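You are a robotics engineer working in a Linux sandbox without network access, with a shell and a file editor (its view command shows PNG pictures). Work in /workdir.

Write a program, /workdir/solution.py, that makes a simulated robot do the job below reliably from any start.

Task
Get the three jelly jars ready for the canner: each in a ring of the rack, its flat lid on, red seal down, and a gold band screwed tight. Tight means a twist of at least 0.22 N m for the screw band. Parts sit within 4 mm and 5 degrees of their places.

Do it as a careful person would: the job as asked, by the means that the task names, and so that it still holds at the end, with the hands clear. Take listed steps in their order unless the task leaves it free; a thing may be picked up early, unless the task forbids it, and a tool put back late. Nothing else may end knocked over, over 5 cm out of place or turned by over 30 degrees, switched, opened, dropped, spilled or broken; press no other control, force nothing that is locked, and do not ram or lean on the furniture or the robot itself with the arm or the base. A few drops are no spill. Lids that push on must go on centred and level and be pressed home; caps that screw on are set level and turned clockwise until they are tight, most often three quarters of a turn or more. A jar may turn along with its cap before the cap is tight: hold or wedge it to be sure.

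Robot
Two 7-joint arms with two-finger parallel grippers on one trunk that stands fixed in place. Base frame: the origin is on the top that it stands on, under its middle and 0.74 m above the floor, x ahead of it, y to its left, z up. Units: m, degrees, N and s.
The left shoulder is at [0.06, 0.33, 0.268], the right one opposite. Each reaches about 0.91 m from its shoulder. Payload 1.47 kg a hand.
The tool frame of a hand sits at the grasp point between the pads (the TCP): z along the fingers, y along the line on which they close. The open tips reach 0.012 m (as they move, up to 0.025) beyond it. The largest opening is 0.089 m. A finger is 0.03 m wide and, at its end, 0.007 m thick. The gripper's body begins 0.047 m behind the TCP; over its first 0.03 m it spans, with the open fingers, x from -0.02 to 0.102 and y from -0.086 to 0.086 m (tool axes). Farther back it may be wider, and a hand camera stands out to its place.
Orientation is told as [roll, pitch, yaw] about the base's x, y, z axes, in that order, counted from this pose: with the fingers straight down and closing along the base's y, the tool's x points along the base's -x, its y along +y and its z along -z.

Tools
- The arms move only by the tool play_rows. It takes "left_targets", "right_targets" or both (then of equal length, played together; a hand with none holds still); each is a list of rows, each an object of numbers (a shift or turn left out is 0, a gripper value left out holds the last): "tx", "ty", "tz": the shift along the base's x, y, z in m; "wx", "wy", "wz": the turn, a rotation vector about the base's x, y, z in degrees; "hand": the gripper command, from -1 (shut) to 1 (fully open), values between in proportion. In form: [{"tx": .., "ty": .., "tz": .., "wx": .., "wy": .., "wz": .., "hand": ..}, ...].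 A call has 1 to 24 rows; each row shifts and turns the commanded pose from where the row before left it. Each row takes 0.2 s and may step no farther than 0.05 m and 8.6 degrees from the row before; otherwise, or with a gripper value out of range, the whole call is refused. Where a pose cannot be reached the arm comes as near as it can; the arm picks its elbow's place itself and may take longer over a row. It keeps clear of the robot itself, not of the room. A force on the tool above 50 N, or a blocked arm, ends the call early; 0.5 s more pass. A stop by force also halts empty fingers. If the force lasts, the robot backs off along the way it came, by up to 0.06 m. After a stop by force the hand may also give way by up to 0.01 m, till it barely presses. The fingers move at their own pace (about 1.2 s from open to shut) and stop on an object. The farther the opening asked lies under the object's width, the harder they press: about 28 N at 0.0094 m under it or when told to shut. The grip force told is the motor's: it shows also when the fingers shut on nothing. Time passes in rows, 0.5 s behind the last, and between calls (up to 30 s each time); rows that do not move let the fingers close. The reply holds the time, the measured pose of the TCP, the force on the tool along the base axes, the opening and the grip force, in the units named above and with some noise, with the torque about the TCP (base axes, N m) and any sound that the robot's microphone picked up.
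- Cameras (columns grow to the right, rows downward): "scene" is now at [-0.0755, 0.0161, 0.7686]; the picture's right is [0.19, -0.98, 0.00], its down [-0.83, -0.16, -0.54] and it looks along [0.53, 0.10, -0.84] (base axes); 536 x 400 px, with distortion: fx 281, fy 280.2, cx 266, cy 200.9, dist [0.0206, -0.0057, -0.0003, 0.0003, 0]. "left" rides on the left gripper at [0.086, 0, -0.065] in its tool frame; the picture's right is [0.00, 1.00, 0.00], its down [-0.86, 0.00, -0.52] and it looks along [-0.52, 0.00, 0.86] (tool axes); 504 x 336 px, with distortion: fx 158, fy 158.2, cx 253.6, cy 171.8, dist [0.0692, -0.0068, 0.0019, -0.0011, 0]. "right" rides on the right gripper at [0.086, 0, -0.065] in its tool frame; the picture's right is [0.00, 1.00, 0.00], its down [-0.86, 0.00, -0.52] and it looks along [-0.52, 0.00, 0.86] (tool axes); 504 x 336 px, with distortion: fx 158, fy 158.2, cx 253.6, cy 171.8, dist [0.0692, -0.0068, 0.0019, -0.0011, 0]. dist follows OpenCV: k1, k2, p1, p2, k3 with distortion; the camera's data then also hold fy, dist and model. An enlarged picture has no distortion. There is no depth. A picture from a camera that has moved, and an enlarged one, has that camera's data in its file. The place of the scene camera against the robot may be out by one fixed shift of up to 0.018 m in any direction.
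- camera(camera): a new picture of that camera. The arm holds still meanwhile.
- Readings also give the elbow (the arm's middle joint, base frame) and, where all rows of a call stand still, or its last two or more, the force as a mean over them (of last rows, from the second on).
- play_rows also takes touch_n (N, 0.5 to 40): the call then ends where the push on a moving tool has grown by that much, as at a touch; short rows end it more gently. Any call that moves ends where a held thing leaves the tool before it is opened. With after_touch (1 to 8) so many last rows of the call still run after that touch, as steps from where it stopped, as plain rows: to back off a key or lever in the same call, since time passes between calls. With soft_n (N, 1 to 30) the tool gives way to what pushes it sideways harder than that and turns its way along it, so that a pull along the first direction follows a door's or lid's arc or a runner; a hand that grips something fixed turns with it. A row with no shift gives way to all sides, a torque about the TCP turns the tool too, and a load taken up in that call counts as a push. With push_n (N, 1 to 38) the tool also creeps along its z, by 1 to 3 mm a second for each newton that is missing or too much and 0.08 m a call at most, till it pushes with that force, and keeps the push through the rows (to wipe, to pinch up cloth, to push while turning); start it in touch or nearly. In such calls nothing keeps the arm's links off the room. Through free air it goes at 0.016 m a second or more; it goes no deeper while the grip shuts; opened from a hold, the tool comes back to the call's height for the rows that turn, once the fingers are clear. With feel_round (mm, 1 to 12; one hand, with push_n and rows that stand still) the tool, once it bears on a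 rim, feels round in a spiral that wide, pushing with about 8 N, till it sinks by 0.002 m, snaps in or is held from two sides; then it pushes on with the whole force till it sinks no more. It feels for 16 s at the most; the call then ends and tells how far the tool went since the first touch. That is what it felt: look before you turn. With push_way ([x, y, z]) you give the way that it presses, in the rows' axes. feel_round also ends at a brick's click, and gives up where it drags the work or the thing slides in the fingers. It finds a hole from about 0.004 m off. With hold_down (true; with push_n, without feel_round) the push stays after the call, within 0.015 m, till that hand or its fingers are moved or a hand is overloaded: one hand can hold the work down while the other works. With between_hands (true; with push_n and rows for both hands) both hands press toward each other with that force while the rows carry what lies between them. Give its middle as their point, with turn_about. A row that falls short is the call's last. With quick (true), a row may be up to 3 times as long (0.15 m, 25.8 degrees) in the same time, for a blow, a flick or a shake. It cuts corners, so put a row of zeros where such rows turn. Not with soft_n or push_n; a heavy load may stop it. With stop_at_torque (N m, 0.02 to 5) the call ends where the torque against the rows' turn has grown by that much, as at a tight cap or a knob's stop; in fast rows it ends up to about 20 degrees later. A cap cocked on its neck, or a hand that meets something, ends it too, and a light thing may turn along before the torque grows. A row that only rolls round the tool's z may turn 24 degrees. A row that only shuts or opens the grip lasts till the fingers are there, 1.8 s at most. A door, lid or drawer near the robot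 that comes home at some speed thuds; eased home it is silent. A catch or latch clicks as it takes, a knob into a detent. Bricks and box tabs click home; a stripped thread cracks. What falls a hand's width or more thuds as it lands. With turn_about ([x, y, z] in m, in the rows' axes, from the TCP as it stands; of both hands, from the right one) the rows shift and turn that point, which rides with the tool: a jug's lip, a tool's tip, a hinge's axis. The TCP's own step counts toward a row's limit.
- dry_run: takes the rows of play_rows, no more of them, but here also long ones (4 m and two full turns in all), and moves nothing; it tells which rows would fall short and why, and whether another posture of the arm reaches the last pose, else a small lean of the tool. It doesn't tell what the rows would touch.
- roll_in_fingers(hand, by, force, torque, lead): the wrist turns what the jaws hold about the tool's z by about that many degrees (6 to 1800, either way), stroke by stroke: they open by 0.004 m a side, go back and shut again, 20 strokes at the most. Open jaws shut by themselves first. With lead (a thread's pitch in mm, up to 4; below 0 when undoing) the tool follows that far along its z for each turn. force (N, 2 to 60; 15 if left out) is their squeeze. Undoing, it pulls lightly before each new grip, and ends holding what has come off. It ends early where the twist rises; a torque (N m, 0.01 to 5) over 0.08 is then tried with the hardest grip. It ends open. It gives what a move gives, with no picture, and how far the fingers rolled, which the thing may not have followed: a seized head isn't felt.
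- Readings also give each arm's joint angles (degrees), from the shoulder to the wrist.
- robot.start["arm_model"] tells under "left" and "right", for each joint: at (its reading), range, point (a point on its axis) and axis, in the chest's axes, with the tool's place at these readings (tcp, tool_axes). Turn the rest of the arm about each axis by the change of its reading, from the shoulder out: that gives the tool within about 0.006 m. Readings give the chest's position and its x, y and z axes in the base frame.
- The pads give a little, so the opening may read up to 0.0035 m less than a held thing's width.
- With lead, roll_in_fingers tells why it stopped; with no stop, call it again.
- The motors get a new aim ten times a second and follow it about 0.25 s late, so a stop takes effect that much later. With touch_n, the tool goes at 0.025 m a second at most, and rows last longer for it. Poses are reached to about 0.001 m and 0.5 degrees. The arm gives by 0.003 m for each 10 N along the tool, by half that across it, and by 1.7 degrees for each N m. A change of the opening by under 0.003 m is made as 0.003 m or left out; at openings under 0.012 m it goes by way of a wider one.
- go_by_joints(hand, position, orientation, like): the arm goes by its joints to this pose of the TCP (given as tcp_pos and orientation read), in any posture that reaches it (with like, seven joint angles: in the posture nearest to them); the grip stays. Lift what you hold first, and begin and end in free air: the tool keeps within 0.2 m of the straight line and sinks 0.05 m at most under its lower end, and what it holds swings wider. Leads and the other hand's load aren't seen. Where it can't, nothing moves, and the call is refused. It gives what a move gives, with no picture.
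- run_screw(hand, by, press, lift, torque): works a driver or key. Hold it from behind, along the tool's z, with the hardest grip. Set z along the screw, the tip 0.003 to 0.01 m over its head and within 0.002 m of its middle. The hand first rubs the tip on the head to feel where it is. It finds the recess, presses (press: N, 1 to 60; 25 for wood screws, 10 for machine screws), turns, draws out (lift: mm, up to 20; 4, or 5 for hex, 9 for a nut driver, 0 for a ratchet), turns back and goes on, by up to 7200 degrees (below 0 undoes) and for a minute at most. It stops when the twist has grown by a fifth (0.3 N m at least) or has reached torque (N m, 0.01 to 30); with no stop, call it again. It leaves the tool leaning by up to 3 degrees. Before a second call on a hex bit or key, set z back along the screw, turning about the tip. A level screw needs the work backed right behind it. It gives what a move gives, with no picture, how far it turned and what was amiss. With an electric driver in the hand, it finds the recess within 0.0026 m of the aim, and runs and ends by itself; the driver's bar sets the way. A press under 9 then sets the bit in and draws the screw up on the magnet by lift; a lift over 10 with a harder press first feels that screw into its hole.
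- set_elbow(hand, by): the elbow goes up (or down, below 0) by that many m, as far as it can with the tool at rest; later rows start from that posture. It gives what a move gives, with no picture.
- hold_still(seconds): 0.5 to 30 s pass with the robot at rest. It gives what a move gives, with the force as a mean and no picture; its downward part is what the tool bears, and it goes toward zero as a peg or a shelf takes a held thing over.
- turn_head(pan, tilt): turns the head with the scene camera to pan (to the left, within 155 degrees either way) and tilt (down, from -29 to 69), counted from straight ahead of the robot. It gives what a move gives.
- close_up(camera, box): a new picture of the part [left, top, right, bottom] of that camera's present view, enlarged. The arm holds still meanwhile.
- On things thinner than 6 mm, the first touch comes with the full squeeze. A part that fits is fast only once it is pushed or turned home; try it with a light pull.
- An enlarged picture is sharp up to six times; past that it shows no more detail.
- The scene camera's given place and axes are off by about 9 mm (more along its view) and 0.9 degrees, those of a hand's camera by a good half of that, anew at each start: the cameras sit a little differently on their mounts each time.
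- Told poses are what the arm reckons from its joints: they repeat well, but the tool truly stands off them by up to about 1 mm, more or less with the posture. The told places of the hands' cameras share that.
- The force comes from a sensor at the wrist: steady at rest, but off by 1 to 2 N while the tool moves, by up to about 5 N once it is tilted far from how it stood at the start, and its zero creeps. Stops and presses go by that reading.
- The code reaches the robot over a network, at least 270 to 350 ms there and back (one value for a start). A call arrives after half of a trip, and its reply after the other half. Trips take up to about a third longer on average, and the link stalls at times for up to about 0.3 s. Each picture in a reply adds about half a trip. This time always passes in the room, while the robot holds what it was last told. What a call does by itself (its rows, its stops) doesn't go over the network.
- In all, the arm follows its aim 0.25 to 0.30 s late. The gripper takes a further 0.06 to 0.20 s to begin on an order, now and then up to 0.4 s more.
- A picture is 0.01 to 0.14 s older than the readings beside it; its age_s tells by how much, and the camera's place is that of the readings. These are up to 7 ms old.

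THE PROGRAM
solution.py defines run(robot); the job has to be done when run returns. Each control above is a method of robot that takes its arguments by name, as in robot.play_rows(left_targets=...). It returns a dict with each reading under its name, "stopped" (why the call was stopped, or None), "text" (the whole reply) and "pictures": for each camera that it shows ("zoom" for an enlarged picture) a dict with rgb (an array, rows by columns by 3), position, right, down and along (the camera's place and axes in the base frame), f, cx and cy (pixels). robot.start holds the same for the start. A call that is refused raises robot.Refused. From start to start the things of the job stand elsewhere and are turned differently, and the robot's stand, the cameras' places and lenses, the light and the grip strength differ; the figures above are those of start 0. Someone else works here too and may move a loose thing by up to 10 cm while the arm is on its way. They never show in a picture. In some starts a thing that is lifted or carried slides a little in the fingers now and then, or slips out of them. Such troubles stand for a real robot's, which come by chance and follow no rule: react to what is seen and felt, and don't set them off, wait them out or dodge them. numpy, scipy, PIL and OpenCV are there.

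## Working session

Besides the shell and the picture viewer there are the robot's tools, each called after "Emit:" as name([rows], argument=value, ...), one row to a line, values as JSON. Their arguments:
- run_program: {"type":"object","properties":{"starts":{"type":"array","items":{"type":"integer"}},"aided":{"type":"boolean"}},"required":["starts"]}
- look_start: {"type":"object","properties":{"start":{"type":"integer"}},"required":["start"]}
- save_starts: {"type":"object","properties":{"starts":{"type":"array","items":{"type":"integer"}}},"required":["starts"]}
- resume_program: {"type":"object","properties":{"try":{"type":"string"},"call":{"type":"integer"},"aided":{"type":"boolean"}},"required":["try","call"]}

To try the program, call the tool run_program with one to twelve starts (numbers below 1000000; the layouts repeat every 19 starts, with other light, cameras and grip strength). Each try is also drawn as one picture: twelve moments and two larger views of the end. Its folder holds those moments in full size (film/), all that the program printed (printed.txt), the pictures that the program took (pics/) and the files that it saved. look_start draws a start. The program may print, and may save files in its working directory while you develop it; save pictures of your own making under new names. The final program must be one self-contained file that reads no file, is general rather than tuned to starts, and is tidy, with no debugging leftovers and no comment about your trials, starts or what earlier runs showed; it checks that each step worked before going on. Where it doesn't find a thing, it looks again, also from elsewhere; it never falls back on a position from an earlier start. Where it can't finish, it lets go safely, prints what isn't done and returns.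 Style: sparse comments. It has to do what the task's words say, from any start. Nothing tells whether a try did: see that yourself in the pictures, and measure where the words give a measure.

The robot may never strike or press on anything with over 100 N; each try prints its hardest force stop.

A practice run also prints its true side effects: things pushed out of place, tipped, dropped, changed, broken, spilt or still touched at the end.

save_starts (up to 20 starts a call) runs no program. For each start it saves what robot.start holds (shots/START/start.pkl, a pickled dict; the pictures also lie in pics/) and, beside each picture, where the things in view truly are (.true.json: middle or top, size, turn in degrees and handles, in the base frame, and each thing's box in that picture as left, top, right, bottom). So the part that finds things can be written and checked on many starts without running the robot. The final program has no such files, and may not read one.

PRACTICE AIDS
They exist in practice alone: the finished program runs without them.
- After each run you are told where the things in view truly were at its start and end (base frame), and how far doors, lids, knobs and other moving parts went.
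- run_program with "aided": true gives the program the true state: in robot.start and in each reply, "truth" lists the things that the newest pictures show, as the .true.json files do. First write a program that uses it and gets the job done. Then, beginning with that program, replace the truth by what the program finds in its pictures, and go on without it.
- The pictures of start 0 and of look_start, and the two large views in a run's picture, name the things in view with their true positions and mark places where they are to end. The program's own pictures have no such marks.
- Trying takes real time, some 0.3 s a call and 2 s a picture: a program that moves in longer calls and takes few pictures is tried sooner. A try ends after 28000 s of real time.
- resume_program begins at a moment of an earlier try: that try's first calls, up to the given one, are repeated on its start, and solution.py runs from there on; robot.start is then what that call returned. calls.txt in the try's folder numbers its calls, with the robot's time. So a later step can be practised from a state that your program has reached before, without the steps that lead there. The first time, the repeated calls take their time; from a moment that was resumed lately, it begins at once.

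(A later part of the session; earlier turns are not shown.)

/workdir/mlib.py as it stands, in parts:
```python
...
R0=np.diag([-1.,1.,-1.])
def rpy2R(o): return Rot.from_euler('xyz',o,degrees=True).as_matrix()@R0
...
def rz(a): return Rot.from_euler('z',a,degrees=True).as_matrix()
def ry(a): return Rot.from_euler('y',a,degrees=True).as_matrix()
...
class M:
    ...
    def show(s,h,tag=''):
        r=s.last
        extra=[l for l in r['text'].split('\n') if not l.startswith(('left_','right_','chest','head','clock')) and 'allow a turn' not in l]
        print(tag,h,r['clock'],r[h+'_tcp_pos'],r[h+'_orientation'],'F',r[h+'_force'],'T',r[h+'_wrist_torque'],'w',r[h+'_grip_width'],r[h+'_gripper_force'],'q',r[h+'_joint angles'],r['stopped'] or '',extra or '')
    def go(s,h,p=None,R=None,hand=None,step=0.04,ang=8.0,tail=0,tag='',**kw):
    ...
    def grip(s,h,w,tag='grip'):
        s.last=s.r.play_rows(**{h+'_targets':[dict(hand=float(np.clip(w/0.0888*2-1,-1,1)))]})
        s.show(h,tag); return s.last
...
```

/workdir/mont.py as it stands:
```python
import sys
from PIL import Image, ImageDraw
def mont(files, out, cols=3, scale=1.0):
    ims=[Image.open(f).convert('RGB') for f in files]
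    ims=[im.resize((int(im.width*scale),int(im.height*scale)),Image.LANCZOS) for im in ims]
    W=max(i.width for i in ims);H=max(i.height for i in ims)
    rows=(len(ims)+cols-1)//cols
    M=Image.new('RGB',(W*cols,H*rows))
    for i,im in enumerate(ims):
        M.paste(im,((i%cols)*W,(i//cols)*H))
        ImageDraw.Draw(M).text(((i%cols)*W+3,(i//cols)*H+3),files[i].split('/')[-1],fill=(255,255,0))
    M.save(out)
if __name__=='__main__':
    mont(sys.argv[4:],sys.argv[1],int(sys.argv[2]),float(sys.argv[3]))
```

View /workdir/pics/a.png

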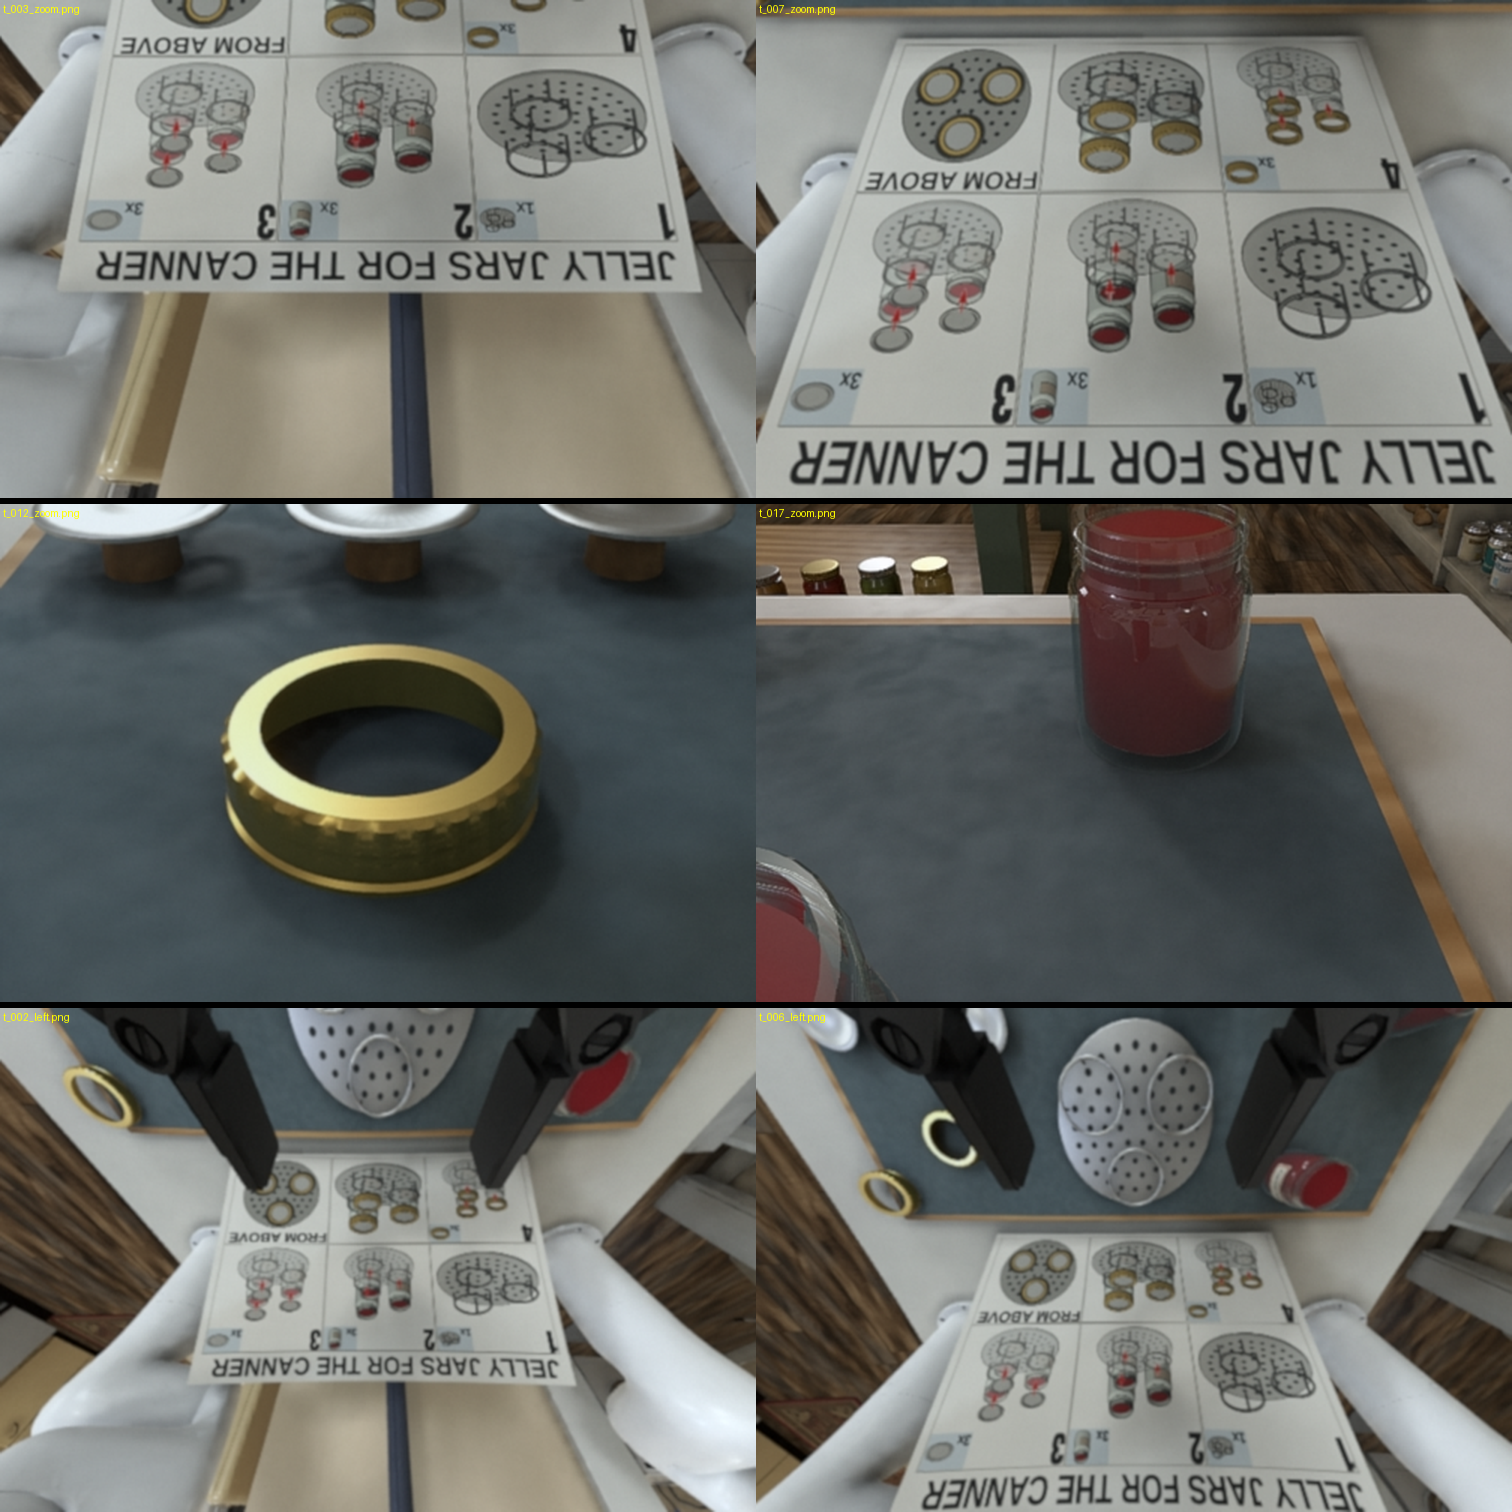

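```bash
cd /workdir && cat >> mlib.py <<'EOF'
import pickle
CAM=np.array([0.086,0,-0.065])
def cam_axes(pic): return np.array([pic['right'],pic['down'],pic['along']])
def proj(pic,P):
    q=(np.atleast_2d(P)-pic['position'])@cam_axes(pic).T
    x=q[:,:2]/q[:,2:]
    if 'dist' in pic:
        k1,k2,p1,p2,k3=pic['dist']; r2=(x**2).sum(1,keepdims=True); a,b=x[:,:1],x[:,1:]
        x=x*(1+k1*r2+k2*r2**2+k3*r2**3)+np.hstack([2*p1*a*b+p2*(r2+2*a*a),p1*(r2+2*b*b)+2*p2*a*b])
    return x*[pic['f'],pic.get('fy',pic['f'])]+[pic['cx'],pic['cy']]
class Shooter:
    def __init__(s,m):
        s.m=m; s.r=m.r; s.log=[]
        s.base={h:dict(s.r.start['pictures'][h]) for h in ('left','right')}
        s.mount={}
        for h in s.base:
            R=rpy2R(s.r.start[h+'_orientation']); b=s.base[h]
            s.mount[h]=(R.T@(b['position']-np.array(s.r.start[h+'_tcp_pos'])),cam_axes(b)@R)
    def zoom(s,h,c,rad,tag):
        r=s.m.last; R=rpy2R(r[h+'_orientation']); p=np.array(r[h+'_tcp_pos'])
        b=dict(s.base[h]); b['position']=p+R@s.mount[h][0]; A=s.mount[h][1]@R.T
        b['right'],b['down'],b['along']=A
        t=np.linspace(0,2*np.pi,24); P=np.array(c)+rad*np.c_[np.cos(t),np.sin(t),0*t]
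        u=proj(b,P); lo=np.maximum(u.min(0),0); hi=np.minimum(u.max(0),[504,336])
        r=s.r.close_up(camera=h,box=[int(lo[0]),int(lo[1]),int(hi[0]),int(hi[1])])
        s.log.append(dict(tag=tag,hand=h,pic=r['pictures']['zoom'],box=[lo,hi],reply={k:v for k,v in r.items() if k!='pictures'},tcp=p,R=R))
        return r
    def aim(s,h,c,dist,yaw,tilt,rad,tag):
        R=rz(yaw)@ry(tilt)@R0
        along=R@s.mount[h][1][2]
        p=np.array(c)-along*dist-R@CAM
        s.m.go(h,p,R,tail=2)
        return s.zoom(h,c,rad,tag)
    def save(s,name='log.pkl'): pickle.dump(s.log,open(name,'wb'))
EOF
cat > body.py <<'EOF'
def run(robot):
    m=M(robot); S=Shooter(m)
    c=[0.4,0.025,0.018]
    for yaw,tilt,d in ((0,0,0.26),(0,31,0.22),(60,10,0.24),(120,10,0.26),(180,10,0.26),(180,31,0.22),(90,31,0.24),(90,0,0.24),(0,10,0.3)):
        S.aim('left',c,d,yaw,tilt,0.11,'rack')
    for yaw,tilt,d in ((0,31,0.12),(0,0,0.14),(90,0,0.14),(90,31,0.12)):
        S.aim('left',[0.485,0.243,0.03],d,yaw,tilt,0.04,'lid')
    for yaw,tilt,d in ((90,31,0.13),(90,0,0.14),(0,0,0.14),(0,31,0.13)):
        S.aim('left',[0.385,0.243,0.027],d,yaw,tilt,0.045,'band')
    m.go('left',[0.4,0.33,0.25],R0)
    m.go('right',[0.45,-0.2,0.25],R0)
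    for yaw,tilt,d in ((0,0,0.26),(0,31,0.22),(-60,10,0.24),(-120,10,0.26),(-180,10,0.26),(-180,31,0.22),(-90,31,0.24),(-90,0,0.24),(0,10,0.3)):
        S.aim('right',c,d,yaw,tilt,0.11,'rack')
    for yaw,tilt,d in ((0,31,0.14),(0,0,0.14),(-90,0,0.14),(-90,31,0.14),(-90,-15,0.2)):
        S.aim('right',[0.497,-0.231,0.085],d,yaw,tilt,0.06,'jar')
    S.save()
EOF
cat mlib.py body.py > solution.py
```

```text
(no output)
```

Emit:
run_program(starts=[0], aided=true)

```text
start 0: the program ran to its end; ended at 106 s after 64 calls; force stops 0; side effects: none; picture: runs/004_start0/film.png
truly, at the start (base frame, m): jelly jar middle [0.537, -0.018, 0.052], turned -171.0 degrees; flat lid middle [0.485, 0.175, 0.03], turned 90.0 degrees; jelly jar middle [0.343, -0.17, 0.052], turned -164.0 degrees; flat lid middle [0.485, 0.243, 0.03], turned 90.0 degrees; jelly jar middle [0.497, -0.231, 0.052], turned 101.0 degrees; flat lid middle [0.485, 0.311, 0.03], turned 90.0 degrees; screw band middle [0.549, 0.097, 0.02], turned -7.0 degrees; screw band middle [0.385, 0.243, 0.02], turned 90.0 degrees; screw band middle [0.319, 0.348, 0.02], turned -133.0 degrees; canning rack middle [0.4, 0.025, 0.03], turned 90.0 degrees; leaflet middle [0.16, 0.028, 0.133], turned 90.0 degrees; parts board middle [0.43, 0.025, 0.014], turned 90.0 degrees
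truly, at the end (base frame, m): jelly jar middle [0.537, -0.018, 0.052], turned -171.0 degrees; flat lid middle [0.485, 0.175, 0.03], turned 90.0 degrees; jelly jar middle [0.343, -0.17, 0.052], turned -164.0 degrees; flat lid middle [0.485, 0.243, 0.03], turned 90.0 degrees; jelly jar middle [0.497, -0.231, 0.052], turned 101.0 degrees; flat lid middle [0.485, 0.311, 0.03], turned 90.0 degrees; screw band middle [0.549, 0.097, 0.02], turned -7.0 degrees; screw band middle [0.385, 0.243, 0.02], turned 90.0 degrees; screw band middle [0.319, 0.348, 0.02], turned -133.0 degrees; parts board middle [0.43, 0.025, 0.014], turned 90.0 degrees; canning rack middle [0.4, 0.025, 0.03], turned 90.0 degrees; leaflet middle [0.16, 0.028, 0.133], turned 90.0 degrees
 0.0888 0.2 q [71.4, -51.5, -53.3, 135.2, -39.3, 83.8, -143.2]  
 right 59.3 [0.4501, -0.2004, 0.2503] [-0.1, -0.2, -0.1] F [0.3, -0.1, 0.0] T [0.02, 0.05, 0.0] w 0.0888 0.1 q [96.3, -35.2, -64.5, 124.1, -32.7, 75.3, -134.1]  
 right 62.0 [0.3514, 0.0253, 0.176] [0.0, -0.1, 0.0] F [0.1, 0.0, 0.0] T [-0.01, 0.02, 0.0] w 0.0888 0.1 q [149.7, -11.3, -96.3, 123.9, -13.7, 55.5, -118.9]  
 right 64.7 [0.4396, 0.0246, 0.1383] [0.0, 31.1, -0.1] F [-0.2, -0.2, 0.2] T [0.02, -0.04, 0.0] w 0.0888 0.1 q [175.1, -51.9, -120.1, 82.7, -19.2, 88.7, -124.8]  
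 right 68.1 [0.3931, 0.0359, 0.1633] [0.0, 10.2, -60.1] F [0.1, -0.1, 0.1] T [0.01, 0.01, 0.01] w 0.0888 0.0 q [158.2, -18.9, -110.2, 120.4, -10.3, 50.2, -67.1]  
 right 71.6 [0.4102, 0.0434, 0.1817] [-0.1, 10.1, -119.9] F [0.0, 0.2, 0.2] T [-0.03, 0.01, 0.01] w 0.0888 0.0 q [158.2, -12.2, -109.8, 122.4, -13.1, 44.1, -4.5]  
 right 75.0 [0.4204, 0.0255, 0.1821] [0.0, 10.1, 179.9] F [0.0, 0.3, 0.1] T [-0.04, 0.01, 0.0] w 0.0888 0.1 q [160.6, -14.5, -109.8, 119.8, -27.4, 51.7, 65.9]  
 right 77.5 [0.36, 0.0252, 0.1383] [0.2, 31.2, -179.9] F [0.0, 0.3, 0.1] T [-0.06, 0.01, -0.01] w 0.0888 0.2 q [153.2, 6.6, -96.9, 140.2, -41.9, 29.7, 92.2]  
 right 81.9 [0.3999, -0.0141, 0.1581] [-0.2, 31.1, -90.1] F [-0.1, 0.0, 0.1] T [-0.01, -0.01, 0.0] w 0.0888 0.1 q [157.6, 6.9, -122.8, 139.1, 54.8, 38.7, -96.7]  
 right 84.5 [0.4002, 0.0632, 0.1589] [-0.2, 0.3, -90.0] F [0.1, 0.0, 0.1] T [0.0, 0.02, -0.01] w 0.0888 0.2 q [175.1, -24.8, -119.7, 111.0, -24.9, 58.5, -23.5]  
 right 88.8 [0.3652, 0.0245, 0.2192] [0.0, 9.9, 0.0] F [-0.1, -0.1, 0.0] T [0.01, 0.0, 0.0] w 0.0888 0.0 q [152.4, -43.1, -87.6, 109.0, -34.5, 80.2, -104.5]  
 right 92.5 [0.5367, -0.2312, 0.1245] [0.0, 30.9, 0.2] F [0.0, -0.1, 0.3] T [0.01, -0.02, -0.01] w 0.0888 0.0 q [144.1, -62.2, -106.5, 82.2, -40.2, 103.5, -140.4]  
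 right 95.1 [0.5105, -0.2306, 0.1405] [0.2, 0.0, 0.0] F [0.2, 0.1, 0.0] T [0.0, 0.03, -0.01] w 0.0888 0.1 q [114.3, -50.0, -88.8, 122.3, -54.1, 70.7, -129.3]  
 right 99.4 [0.4979, -0.2435, 0.1397] [-0.1, -0.2, -89.9] F [0.0, 0.2, 0.3] T [-0.02, 0.01, 0.0] w 0.0888 0.1 q [109.0, -29.8, -92.3, 127.6, -36.4, 57.1, -51.9]  
 right 102.0 [0.4971, -0.2704, 0.1253] [0.0, 30.9, -89.9] F [0.2, -0.1, 0.0] T [-0.01, 0.04, 0.02] w 0.0888 0.0 q [93.6, -54.1, -93.3, 131.5, -31.1, 49.5, -69.9]  
 right 105.1 [0.4977, -0.1861, 0.1837] [0.0, -15.1, -90.2] F [-0.2, 0.3, 0.2] T [-0.03, -0.02, 0.02] w 0.0888 0.1 q [133.3, -22.1, -101.4, 115.8, -36.2, 72.8, -42.2]
```

```bash
cd /workdir && ls runs/004_start0; python3 mont.py pics/a.png 6 0.66 runs/004_start0/pics/*zoom.png; python3 -c "
import pickle
L=pickle.load(open('runs/004_start0/log.pkl','rb'))
for l in L[:3]: print(l['box'],{k:(v if k!='rgb' else v.shape) for k,v in l['pic'].items()}, l['tcp'], l['reply']['left_orientation'])
print(L[0]['reply'].keys()); print(L[0]['reply']['truth'])
"
```

```text
calls.txt
film
film.png
log.pkl
pics
printed.txt
solution.pyTraceback (most recent call last):
  File "<string>", line 4, in <module>
    for l in L[:3]: print(l['box'],{k:(v if k!='rgb' else v.shape) for k,v in l['pic'].items()}, l['tcp'], l['reply']['left_orientation'])
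                                                                                                           ~~~~~~~~~~^^^^^^^^^^^^^^^^^^^^
KeyError: 'left_orientation'
```

View /workdir/pics/a.png

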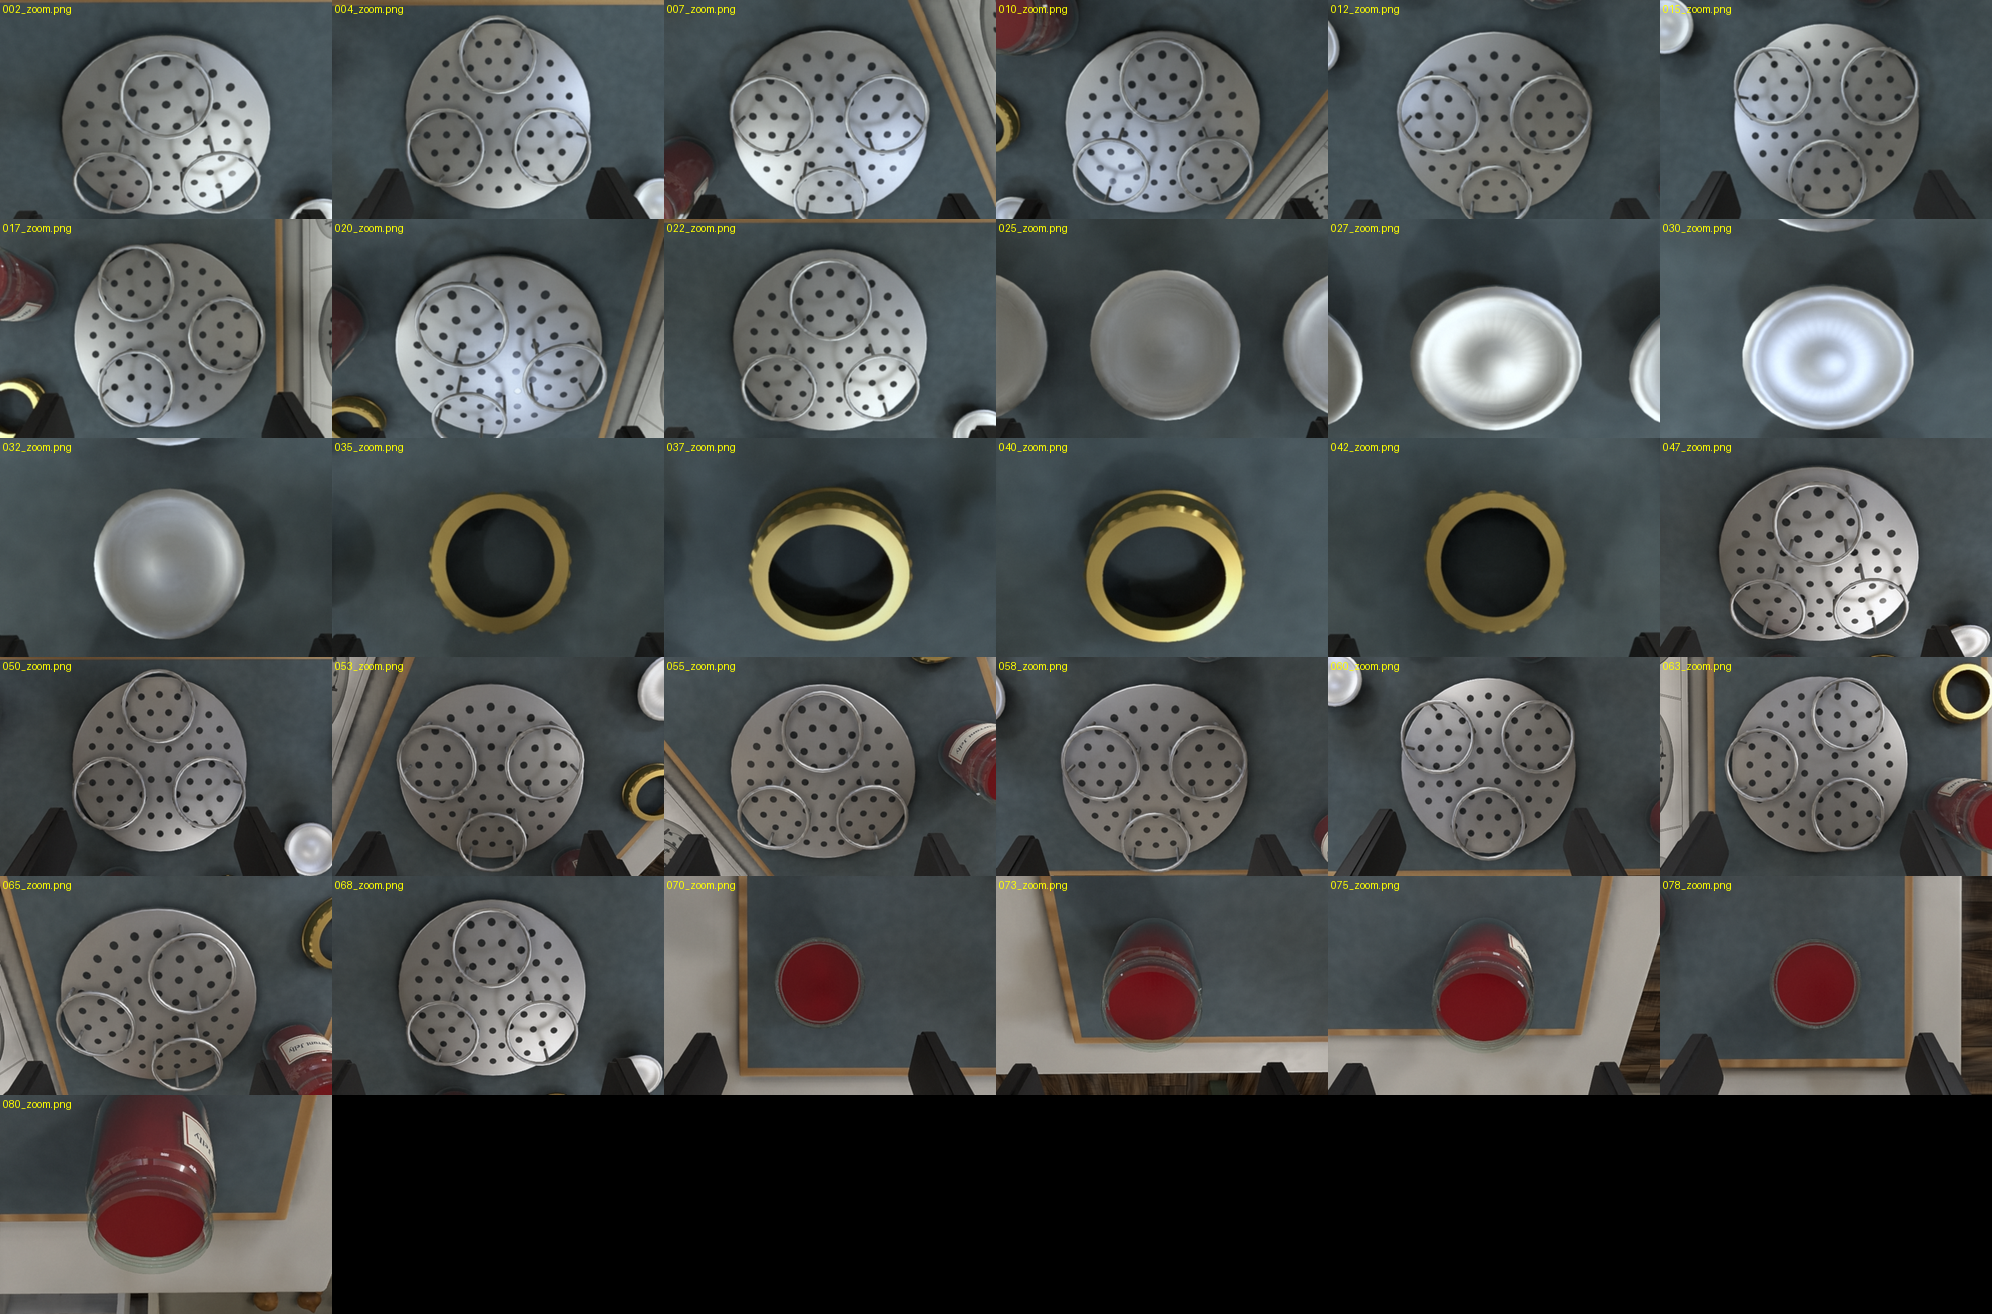

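```bash
cd /workdir && cat > cal0.py <<'EOF'
import pickle, numpy as np, cv2
from mlib import *
from scipy.optimize import least_squares
from scipy.spatial import cKDTree
L=pickle.load(open('runs/004_start0/log.pkl','rb'))
def ortho(pic,c,half,res,z=None):
    n=int(round(half/res)); g=np.arange(-n,n+1)*res
    X,Y=np.meshgrid(c[0]+g,c[1]+g,indexing='ij')
    P=np.c_[X.ravel(),Y.ravel(),np.full(X.size,c[2])]
    u=proj(pic,P).astype(np.float32).reshape(2*n+1,2*n+1,2)
    return cv2.remap(pic['rgb'],u[...,0],u[...,1],cv2.INTER_CUBIC), g
def holes(pic,c):
    res=0.0004
    im,g=ortho(pic,c,0.11,res)
    v=cv2.GaussianBlur(im.astype(np.float32).mean(2),(0,0),0.8)
    bg=cv2.morphologyEx(v,cv2.MORPH_CLOSE,cv2.getStructuringElement(cv2.MORPH_ELLIPSE,(27,27)))
    ratio=v/(bg+1e-3)
    n,lab,st,cen=cv2.connectedComponentsWithStats((ratio<0.68).astype(np.uint8))
    out=[]
    for i in range(1,n):
        a=st[i,4]*res*res
        if not 15e-6<a<60e-6: continue
        ij=np.argwhere(lab==i); ev=np.linalg.eigvalsh(np.cov(ij.T))
        if ev[0]/ev[1]<0.8 or st[i,4]/(4*np.pi*np.sqrt(ev.prod()))<0.96: continue
        m=ij.mean(0)
        out.append([c[0]+g[0]+m[0]*res,c[1]+g[0]+m[1]*res,c[2],a])
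    return np.array(out),im
def fix(pic,R,x):
    A=cam_axes(pic); p=dict(pic); p['position']=pic['position']+A.T@x[:3]
    A=Rot.from_rotvec(x[3:6]).as_matrix()@A; p['right'],p['down'],p['along']=A
    if len(x)>6: p['f']=pic['f']*(1+x[6])
    return p
def hit(pic,u,z):
    d=np.c_[(u-[pic['cx'],pic['cy']])/pic['f'],np.ones(len(u))]@cam_axes(pic)
    return pic['position']+d*((z-pic['position'][2])/d[:,2])[:,None]
if __name__=='__main__':
  X={}
  for h in ('left','right'):
    V=[l for l in L if l['tag']=='rack' and l['hand']==h]
    H=[holes(l['pic'],[0.4,0.025,0.018])[0] for l in V]
    print([len(x) for x in H], np.sqrt(np.median(H[0][:,3])/np.pi))
    U=[proj(l['pic'],x[:,:3]) for l,x in zip(V,H)]
    ref=H[1][:,:2]
    pts=list(ref); obs=[]
    for k,x in enumerate(H):
        x=x[:,:2]
        d=(ref[None]-x[:,None]).reshape(-1,2); d=d[np.linalg.norm(d,axis=1)<0.02]
        t=cKDTree(d); cnt=t.query_ball_point(d,0.002,return_length=True); s=d[cnt.argmax()]
        y=x+s
        for it in range(3):
            dd,j=cKDTree(ref).query(y); ok=dd<0.003
            A=np.linalg.lstsq(np.c_[x[ok],np.ones(ok.sum())],ref[j[ok]],rcond=None)[0]; y=np.c_[x,np.ones(len(x))]@A
        print(k,s.round(4),ok.sum())
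        for i,q in enumerate(y):
            dd=np.linalg.norm(np.array(pts)-q,axis=1)
            if dd.min()<0.003: obs.append((k,i,dd.argmin()))
            else: pts.append(q); obs.append((k,i,len(pts)-1))
    obs=np.array(obs)
    def res(x,ret=False):
        W=np.zeros((len(obs),2))
        for k in range(len(V)):
            W[obs[:,0]==k]=hit(fix(V[k]['pic'],V[k]['R'],x[1:]),U[k],x[0])[:,:2]
        m=np.array([np.bincount(obs[:,2],W[:,a])/np.bincount(obs[:,2]) for a in (0,1)]).T
        if ret: return m,W
        return (W-m[obs[:,2]]).ravel()*1000
    for nx in (7,8):
        s=least_squares(res,np.r_[0.018,np.zeros(nx-1)],loss='soft_l1',f_scale=0.3,x_scale=0.01)
        print(h,s.x.round(5),'rms',np.sqrt(np.mean(s.fun**2)),'std',np.sqrt(np.diag(np.linalg.inv(s.jac.T@s.jac))).round(5))
        m,W=res(s.x,True)
        print([ (W-m[obs[:,2]])[obs[:,0]==k].mean(0).round(5)*1000 for k in range(len(V))])
        if nx==7: X[h]=s.x; X[h+'pts']=m
    print(len(m),(m.max(0)+m.min(0))/2)
  pickle.dump(X,open('cal0.pkl','wb'))
  from PIL import Image
  ims=[]
  for h in ('left','right'):
    V=[l for l in L if l['tag']=='rack' and l['hand']==h]
    for z in (X[h][0],0.0465):
        ims.append(np.mean([ortho(fix(l['pic'],l['R'],X[h][1:]),[0.4,0.025,z],0.1,0.00025)[0] for l in V],0).astype(np.uint8))
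  Image.fromarray(np.vstack([np.hstack(ims[:2]),np.hstack(ims[2:])])).save('pics/a.png')
EOF
python3 cal0.py; python3 -c "
import pickle
L=pickle.load(open('runs/004_start0/log.pkl','rb'))
print(L[0]['reply'])
print({k:v for k,v in L[3]['pic'].items() if k!='rgb'}, L[3]['box'], L[3]['pic']['rgb'].shape)
"
```

```text
[42, 48, 40, 45, 41, 48, 48, 42, 50] 0.0035682482323055424
0 [-0.0026  0.0003] 35
1 [0. 0.] 48
2 [ 0.0017 -0.0059] 36
3 [ 0.0078 -0.0061] 41
4 [ 0.0121 -0.0007] 35
5 [ 0.0096 -0.0002] 48
6 [ 0.0041 -0.0047] 48
7 [ 0.0049 -0.0083] 35
8 [-0.002   0.0004] 45
left [ 0.02178 -0.00126 -0.00363  0.00179 -0.00419 -0.00649 -0.00354] rms 0.0954886583911087 std [0.00028 0.00056 0.00051 0.00243 0.00208 0.00215 0.01017]
[array([-0.1 , -0.04]), array([-0.01,  0.06]), array([0.01, 0.21]), array([ 0.05, -0.07]), array([-0.1 ,  0.01]), array([-0.04, -0.03]), array([ 0.02, -0.1 ]), array([ 0.13, -0.04]), array([0.04, 0.02])]
left [ 0.02176 -0.00126 -0.00364  0.00179 -0.00409 -0.00648 -0.00349  0.00273] rms 0.09534726417637139 std [0.00032 0.00056 0.00051 0.00244 0.00222 0.00216 0.0102  0.02156]
[array([-0.1 , -0.04]), array([-0.01,  0.06]), array([0.  , 0.21]), array([ 0.05, -0.07]), array([-0.1 ,  0.01]), array([-0.04, -0.02]), array([ 0.02, -0.1 ]), array([ 0.13, -0.04]), array([0.04, 0.02])]
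56 [0.40081284 0.02485485]
[42, 48, 43, 48, 43, 48, 48, 46, 49] 0.003429975713230766
0 [-0.0002  0.0001] 37
1 [0. 0.] 48
2 [ 0.0048 -0.0053] 37
3 [ 0.0021 -0.0125] 43
4 [-0.0053 -0.0136] 37
5 [-0.005  -0.0134] 48
6 [ 0.0044 -0.009 ] 48
7 [ 0.0041 -0.0087] 38
8 [0.0005 0.0005] 45
right [ 0.01906  0.00546  0.00065 -0.00826  0.00785 -0.00631 -0.00572] rms 0.142309761652086 std [0.0003  0.00063 0.00056 0.00274 0.00221 0.0024  0.01112]
[array([ 0.11, -0.09]), array([-0.07,  0.13]), array([-0.35,  0.05]), array([0.23, 0.13]), array([-0.04, -0.06]), array([-0.04,  0.13]), array([ 0.08, -0.14]), array([ 0.07, -0.14]), array([-0.  , -0.04])]
right [ 0.01906  0.00546  0.00065 -0.00826  0.00785 -0.00631 -0.00571  0.00035] rms 0.14231811347186352 std [0.00033 0.00064 0.00056 0.00274 0.00222 0.0024  0.01113 0.02201]
[array([ 0.11, -0.09]), array([-0.07,  0.13]), array([-0.35,  0.05]), array([0.23, 0.13]), array([-0.04, -0.06]), array([-0.04,  0.13]), array([ 0.08, -0.14]), array([ 0.07, -0.14]), array([-0.  , -0.04])]
58 [0.40076757 0.02483836]
{'stopped': None, 'text': '2.78 times; it has an f, cx and cy of its own', '2.78 times; it has an f, cx and cy of its own': '', 'truth': [{'name': 'jelly jar', 'centre': [0.537, -0.018, 0.052], 'size': [0.058, 0.058, 0.08], 'yaw': -171.0, 'tilt': 0, 'foot_top_z': [0.012, 0.092]}, {'name': 'flat lid', 'centre': [0.485, 0.175, 0.03], 'size': [0.053, 0.053, 0.004], 'yaw': 90.0, 'tilt': 0, 'foot_top_z': [0.028, 0.032]}, {'name': 'jelly jar', 'centre': [0.343, -0.17, 0.052], 'size': [0.058, 0.058, 0.08], 'yaw': -164.0, 'tilt': 0, 'foot_top_z': [0.012, 0.092]}, {'name': 'flat lid', 'centre': [0.485, 0.243, 0.03], 'size': [0.053, 0.053, 0.004], 'yaw': 90.0, 'tilt': 0, 'foot_top_z': [0.028, 0.032]}, {'name': 'jelly jar', 'centre': [0.497, -0.231, 0.052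], 'size': [0.058, 0.058, 0.08], 'yaw': 101.0, 'tilt': 0, 'foot_top_z': [0.012, 0.092]}, {'name': 'flat lid', 'centre': [0.485, 0.311, 0.03], 'size': [0.053, 0.053, 0.004], 'yaw': 90.0, 'tilt': 0, 'foot_top_z': [0.028, 0.032]}, {'name': 'screw band', 'centre': [0.549, 0.097, 0.02], 'size': [0.059, 0.059, 0.015], 'yaw': -7.0, 'tilt': 0, 'foot_top_z': [0.012, 0.027]}, {'name': 'screw band', 'centre': [0.385, 0.243, 0.02], 'size': [0.059, 0.059, 0.015], 'yaw': 90.0, 'tilt': 0, 'foot_top_z': [0.012, 0.027]}, {'name': 'screw band', 'centre': [0.319, 0.348, 0.02], 'size': [0.059, 0.059, 0.015], 'yaw': -133.0, 'tilt': 0, 'foot_top_z': [0.012, 0.027]}, {'name': 'canning rack', 'centre': [0.4, 0.025, 0.03], 'size': [0.182, 0.182, 0.036], 'yaw': 90.0, 'tilt': 0, 'foot_top_z': [0.012, 0.048]}, {'name': 'parts board', 'centre': [0.43, 0.025, 0.014], 'size': [0.66, 0.3, 0.028], 'yaw': 90.0, 'tilt': 0, 'foot_top_z': [0.0, 0.028]}, {'name': 'leaflet', 'centre': [0.16, 0.028, 0.133], 'size': [0.42, 0.193, 0.265], 'yaw': 90.0, 'tilt': 0, 'foot_top_z': [0.0, 0.265]}]}
{'position': array([ 0.4467, -0.0566,  0.2609]), 'right': array([-0.8687, -0.4953,  0.0025]), 'down': array([-0.4616,  0.8115,  0.3585]), 'along': array([-0.1796,  0.3103, -0.9335]), 'f': 411.3, 'cx': 255.6, 'cy': 192.1, 'age_s': 0.024} [array([184.34975378,  97.21808118]), array([320.9921972, 226.1938134])] (332, 504, 3)
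```

View /workdir/pics/a.png

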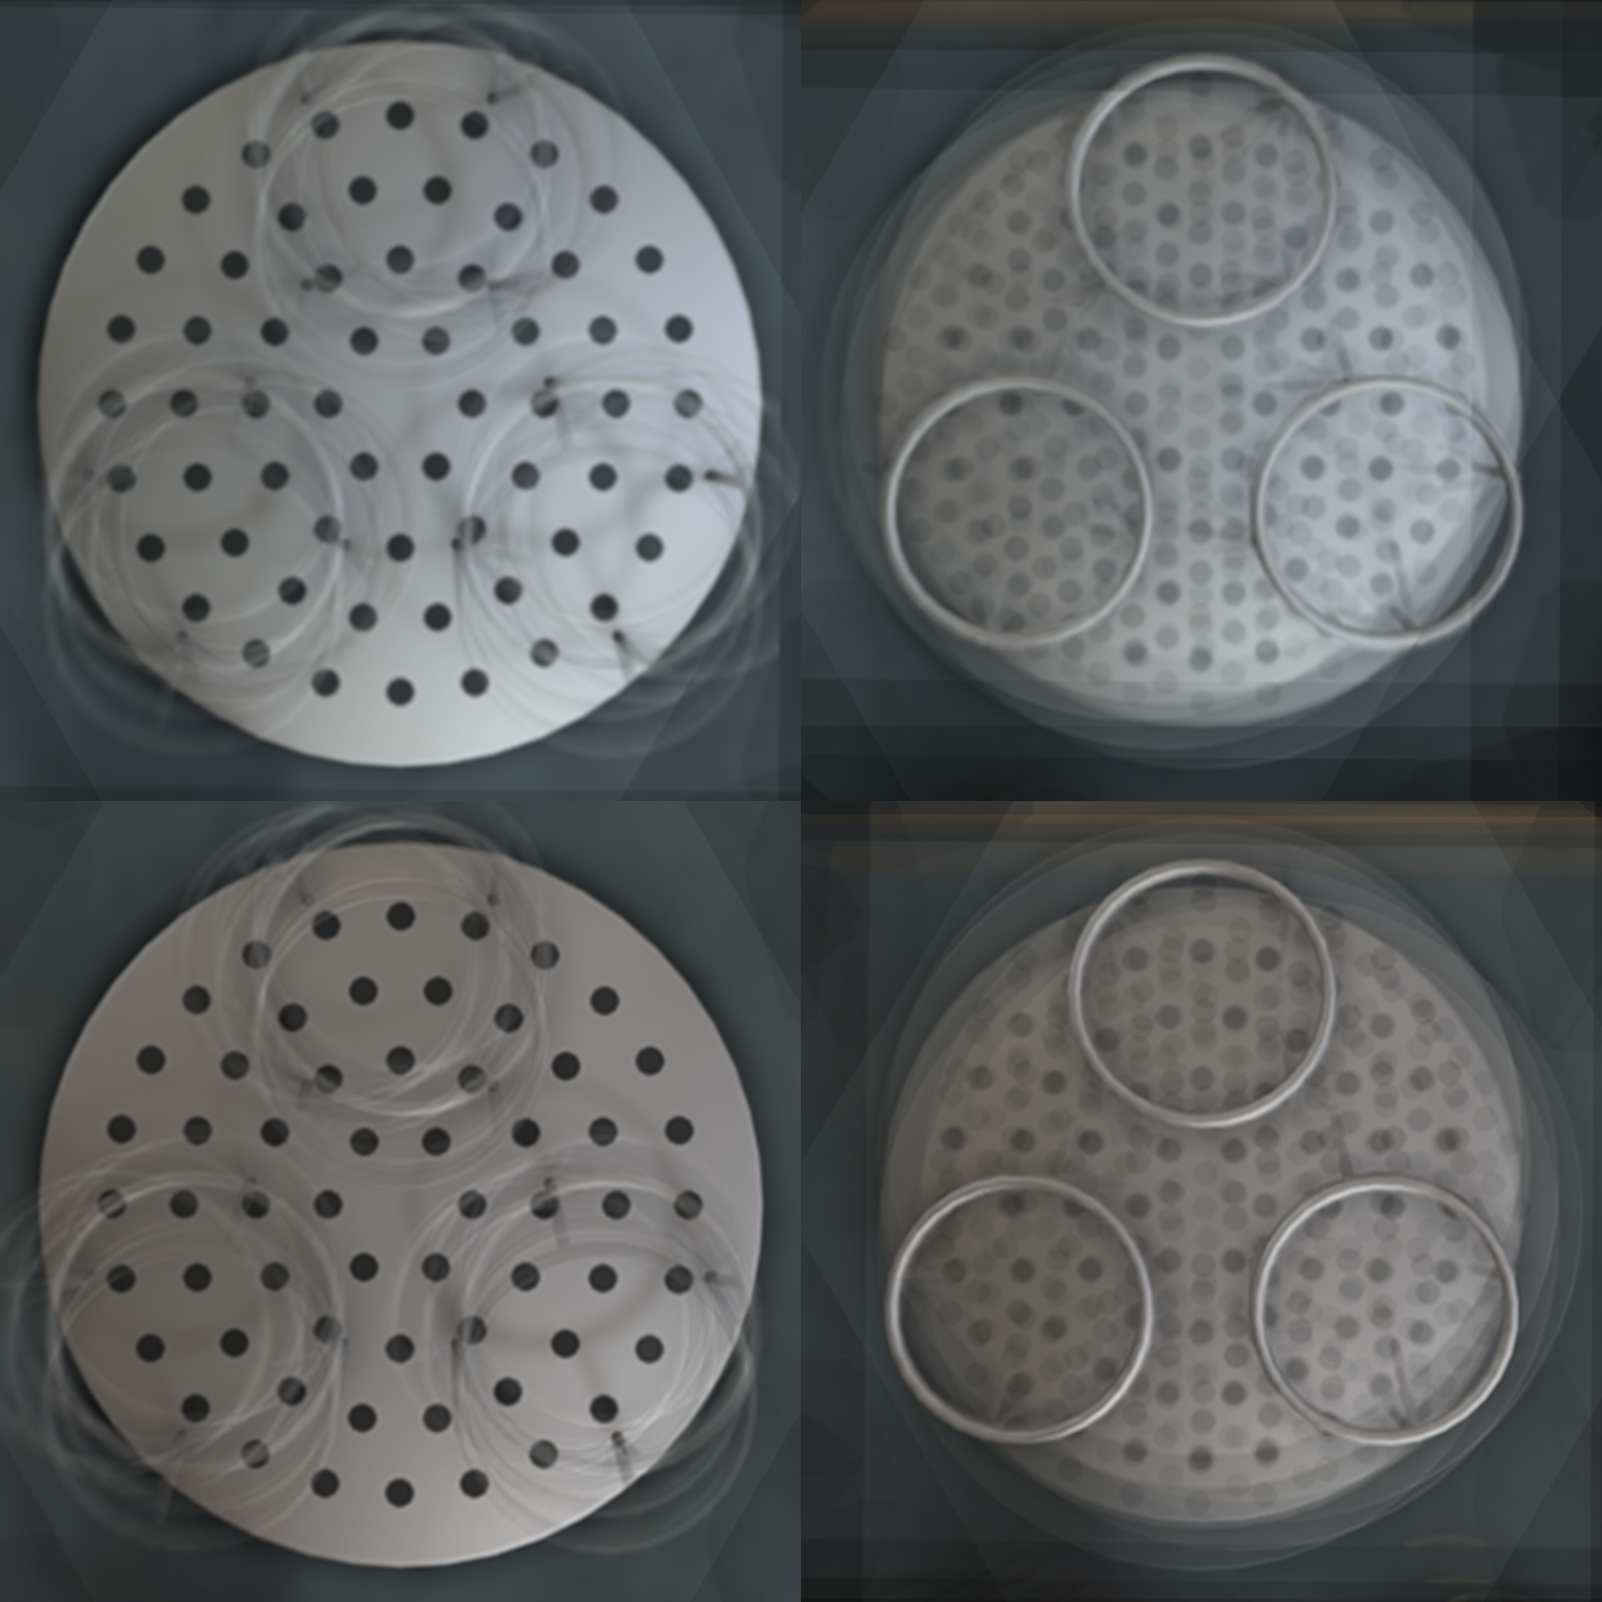

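```bash
cd /workdir && cat >> mlib.py <<'EOF'
def truth(r,near=None,names=('jelly jar','flat lid','screw band','canning rack')):
    for t in r.get('truth',[]):
        if t['name'] in names and (near is None or np.linalg.norm(np.array(t['centre'][:2])-near[:2])<0.03):
            print('     ',t['name'],t['centre'],t['yaw'],t['tilt'],t['foot_top_z'],{a:b for a,b in t.items() if a not in ('name','centre','size','yaw','tilt','foot_top_z','box')} or '')
def hw(w): return float(np.clip(w/0.0888*2-1,-1,1))
EOF
cat > body.py <<'EOF'
def run(robot):
    m=M(robot)
    ring=np.array([0.4273,-0.021])
    jar=np.array([0.497,-0.231])
    m.go('left',[0.42,0.25,0.25],rz(90)@R0)
    m.go('right',[*jar,0.14],rz(-60)@R0)
    m.go('right',[*jar,0.068],step=0.015)
    m.grip('right',0.0)
    m.go('right',[*jar,0.13],step=0.02,tail=2)
    robot.camera(camera='right'); robot.close_up(camera='right',box=[150,100,360,300])
    m.go('right',[*ring,0.13],step=0.02,tail=2); truth(m.last,ring)
    robot.camera(camera='right')
    m.go('right',[*ring,0.072],step=0.005,touch_n=4); truth(m.last,ring)
    m.grip('right',0.075); truth(m.last,ring)
    m.go('right',[*ring,0.16],step=0.02)
    m.go('right',[0.42,-0.2,0.2])
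    lid=np.array([0.485,0.175])
    m.go('left',[*lid,0.1],hand=hw(0.07))
    m.go('left',[*lid,0.0476],step=0.01,tail=2)
    robot.close_up(camera='left',box=[150,100,360,260])
    m.grip('left',0.05); truth(m.last,lid)
    m.go('left',[*lid,0.135],step=0.02,tail=2)
    robot.close_up(camera='left',box=[150,100,360,260]); truth(m.last,lid)
    m.go('left',[*ring,0.135],step=0.02,tail=2)
    robot.close_up(camera='left',box=[150,100,360,260]); truth(m.last,ring)
    m.go('left',[*ring,0.11],step=0.002,touch_n=2); truth(m.last,ring)
    m.grip('left',0.068); truth(m.last,ring)
    m.go('left',[*ring,0.15],step=0.02,tail=2)
    robot.close_up(camera='left',box=[150,100,360,260]); truth(m.last,ring)
    band=np.array([0.385,0.243])
    m.go('left',[*band,0.15],hand=hw(0.078))
    m.go('left',[*band,0.0355],step=0.015,tail=2)
    m.grip('left',0.0); truth(m.last,band)
    m.go('left',[*band,0.15],step=0.02,tail=2)
    robot.close_up(camera='left',box=[150,100,360,260]); truth(m.last,band)
    m.go('left',None,rz(200)@R0)
    m.go('left',[*ring,0.14],rz(330)@R0,tail=2)
    robot.close_up(camera='left',box=[150,100,360,260]); truth(m.last,ring)
    m.go('left',[*ring,0.10],step=0.002,touch_n=4); truth(m.last,ring)
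    robot.close_up(camera='left',box=[150,100,360,260])
    for i in range(11):
        m.last=robot.play_rows(left_targets=[dict(wz=-10.)]*3,push_n=8,stop_at_torque=0.3); m.show('left'); truth(m.last,ring)
        if m.last['stopped']: break
    robot.close_up(camera='left',box=[150,100,360,260])
    print(m.last['text'])
EOF
cat mlib.py body.py > solution.py
```

```text
(no output)
```

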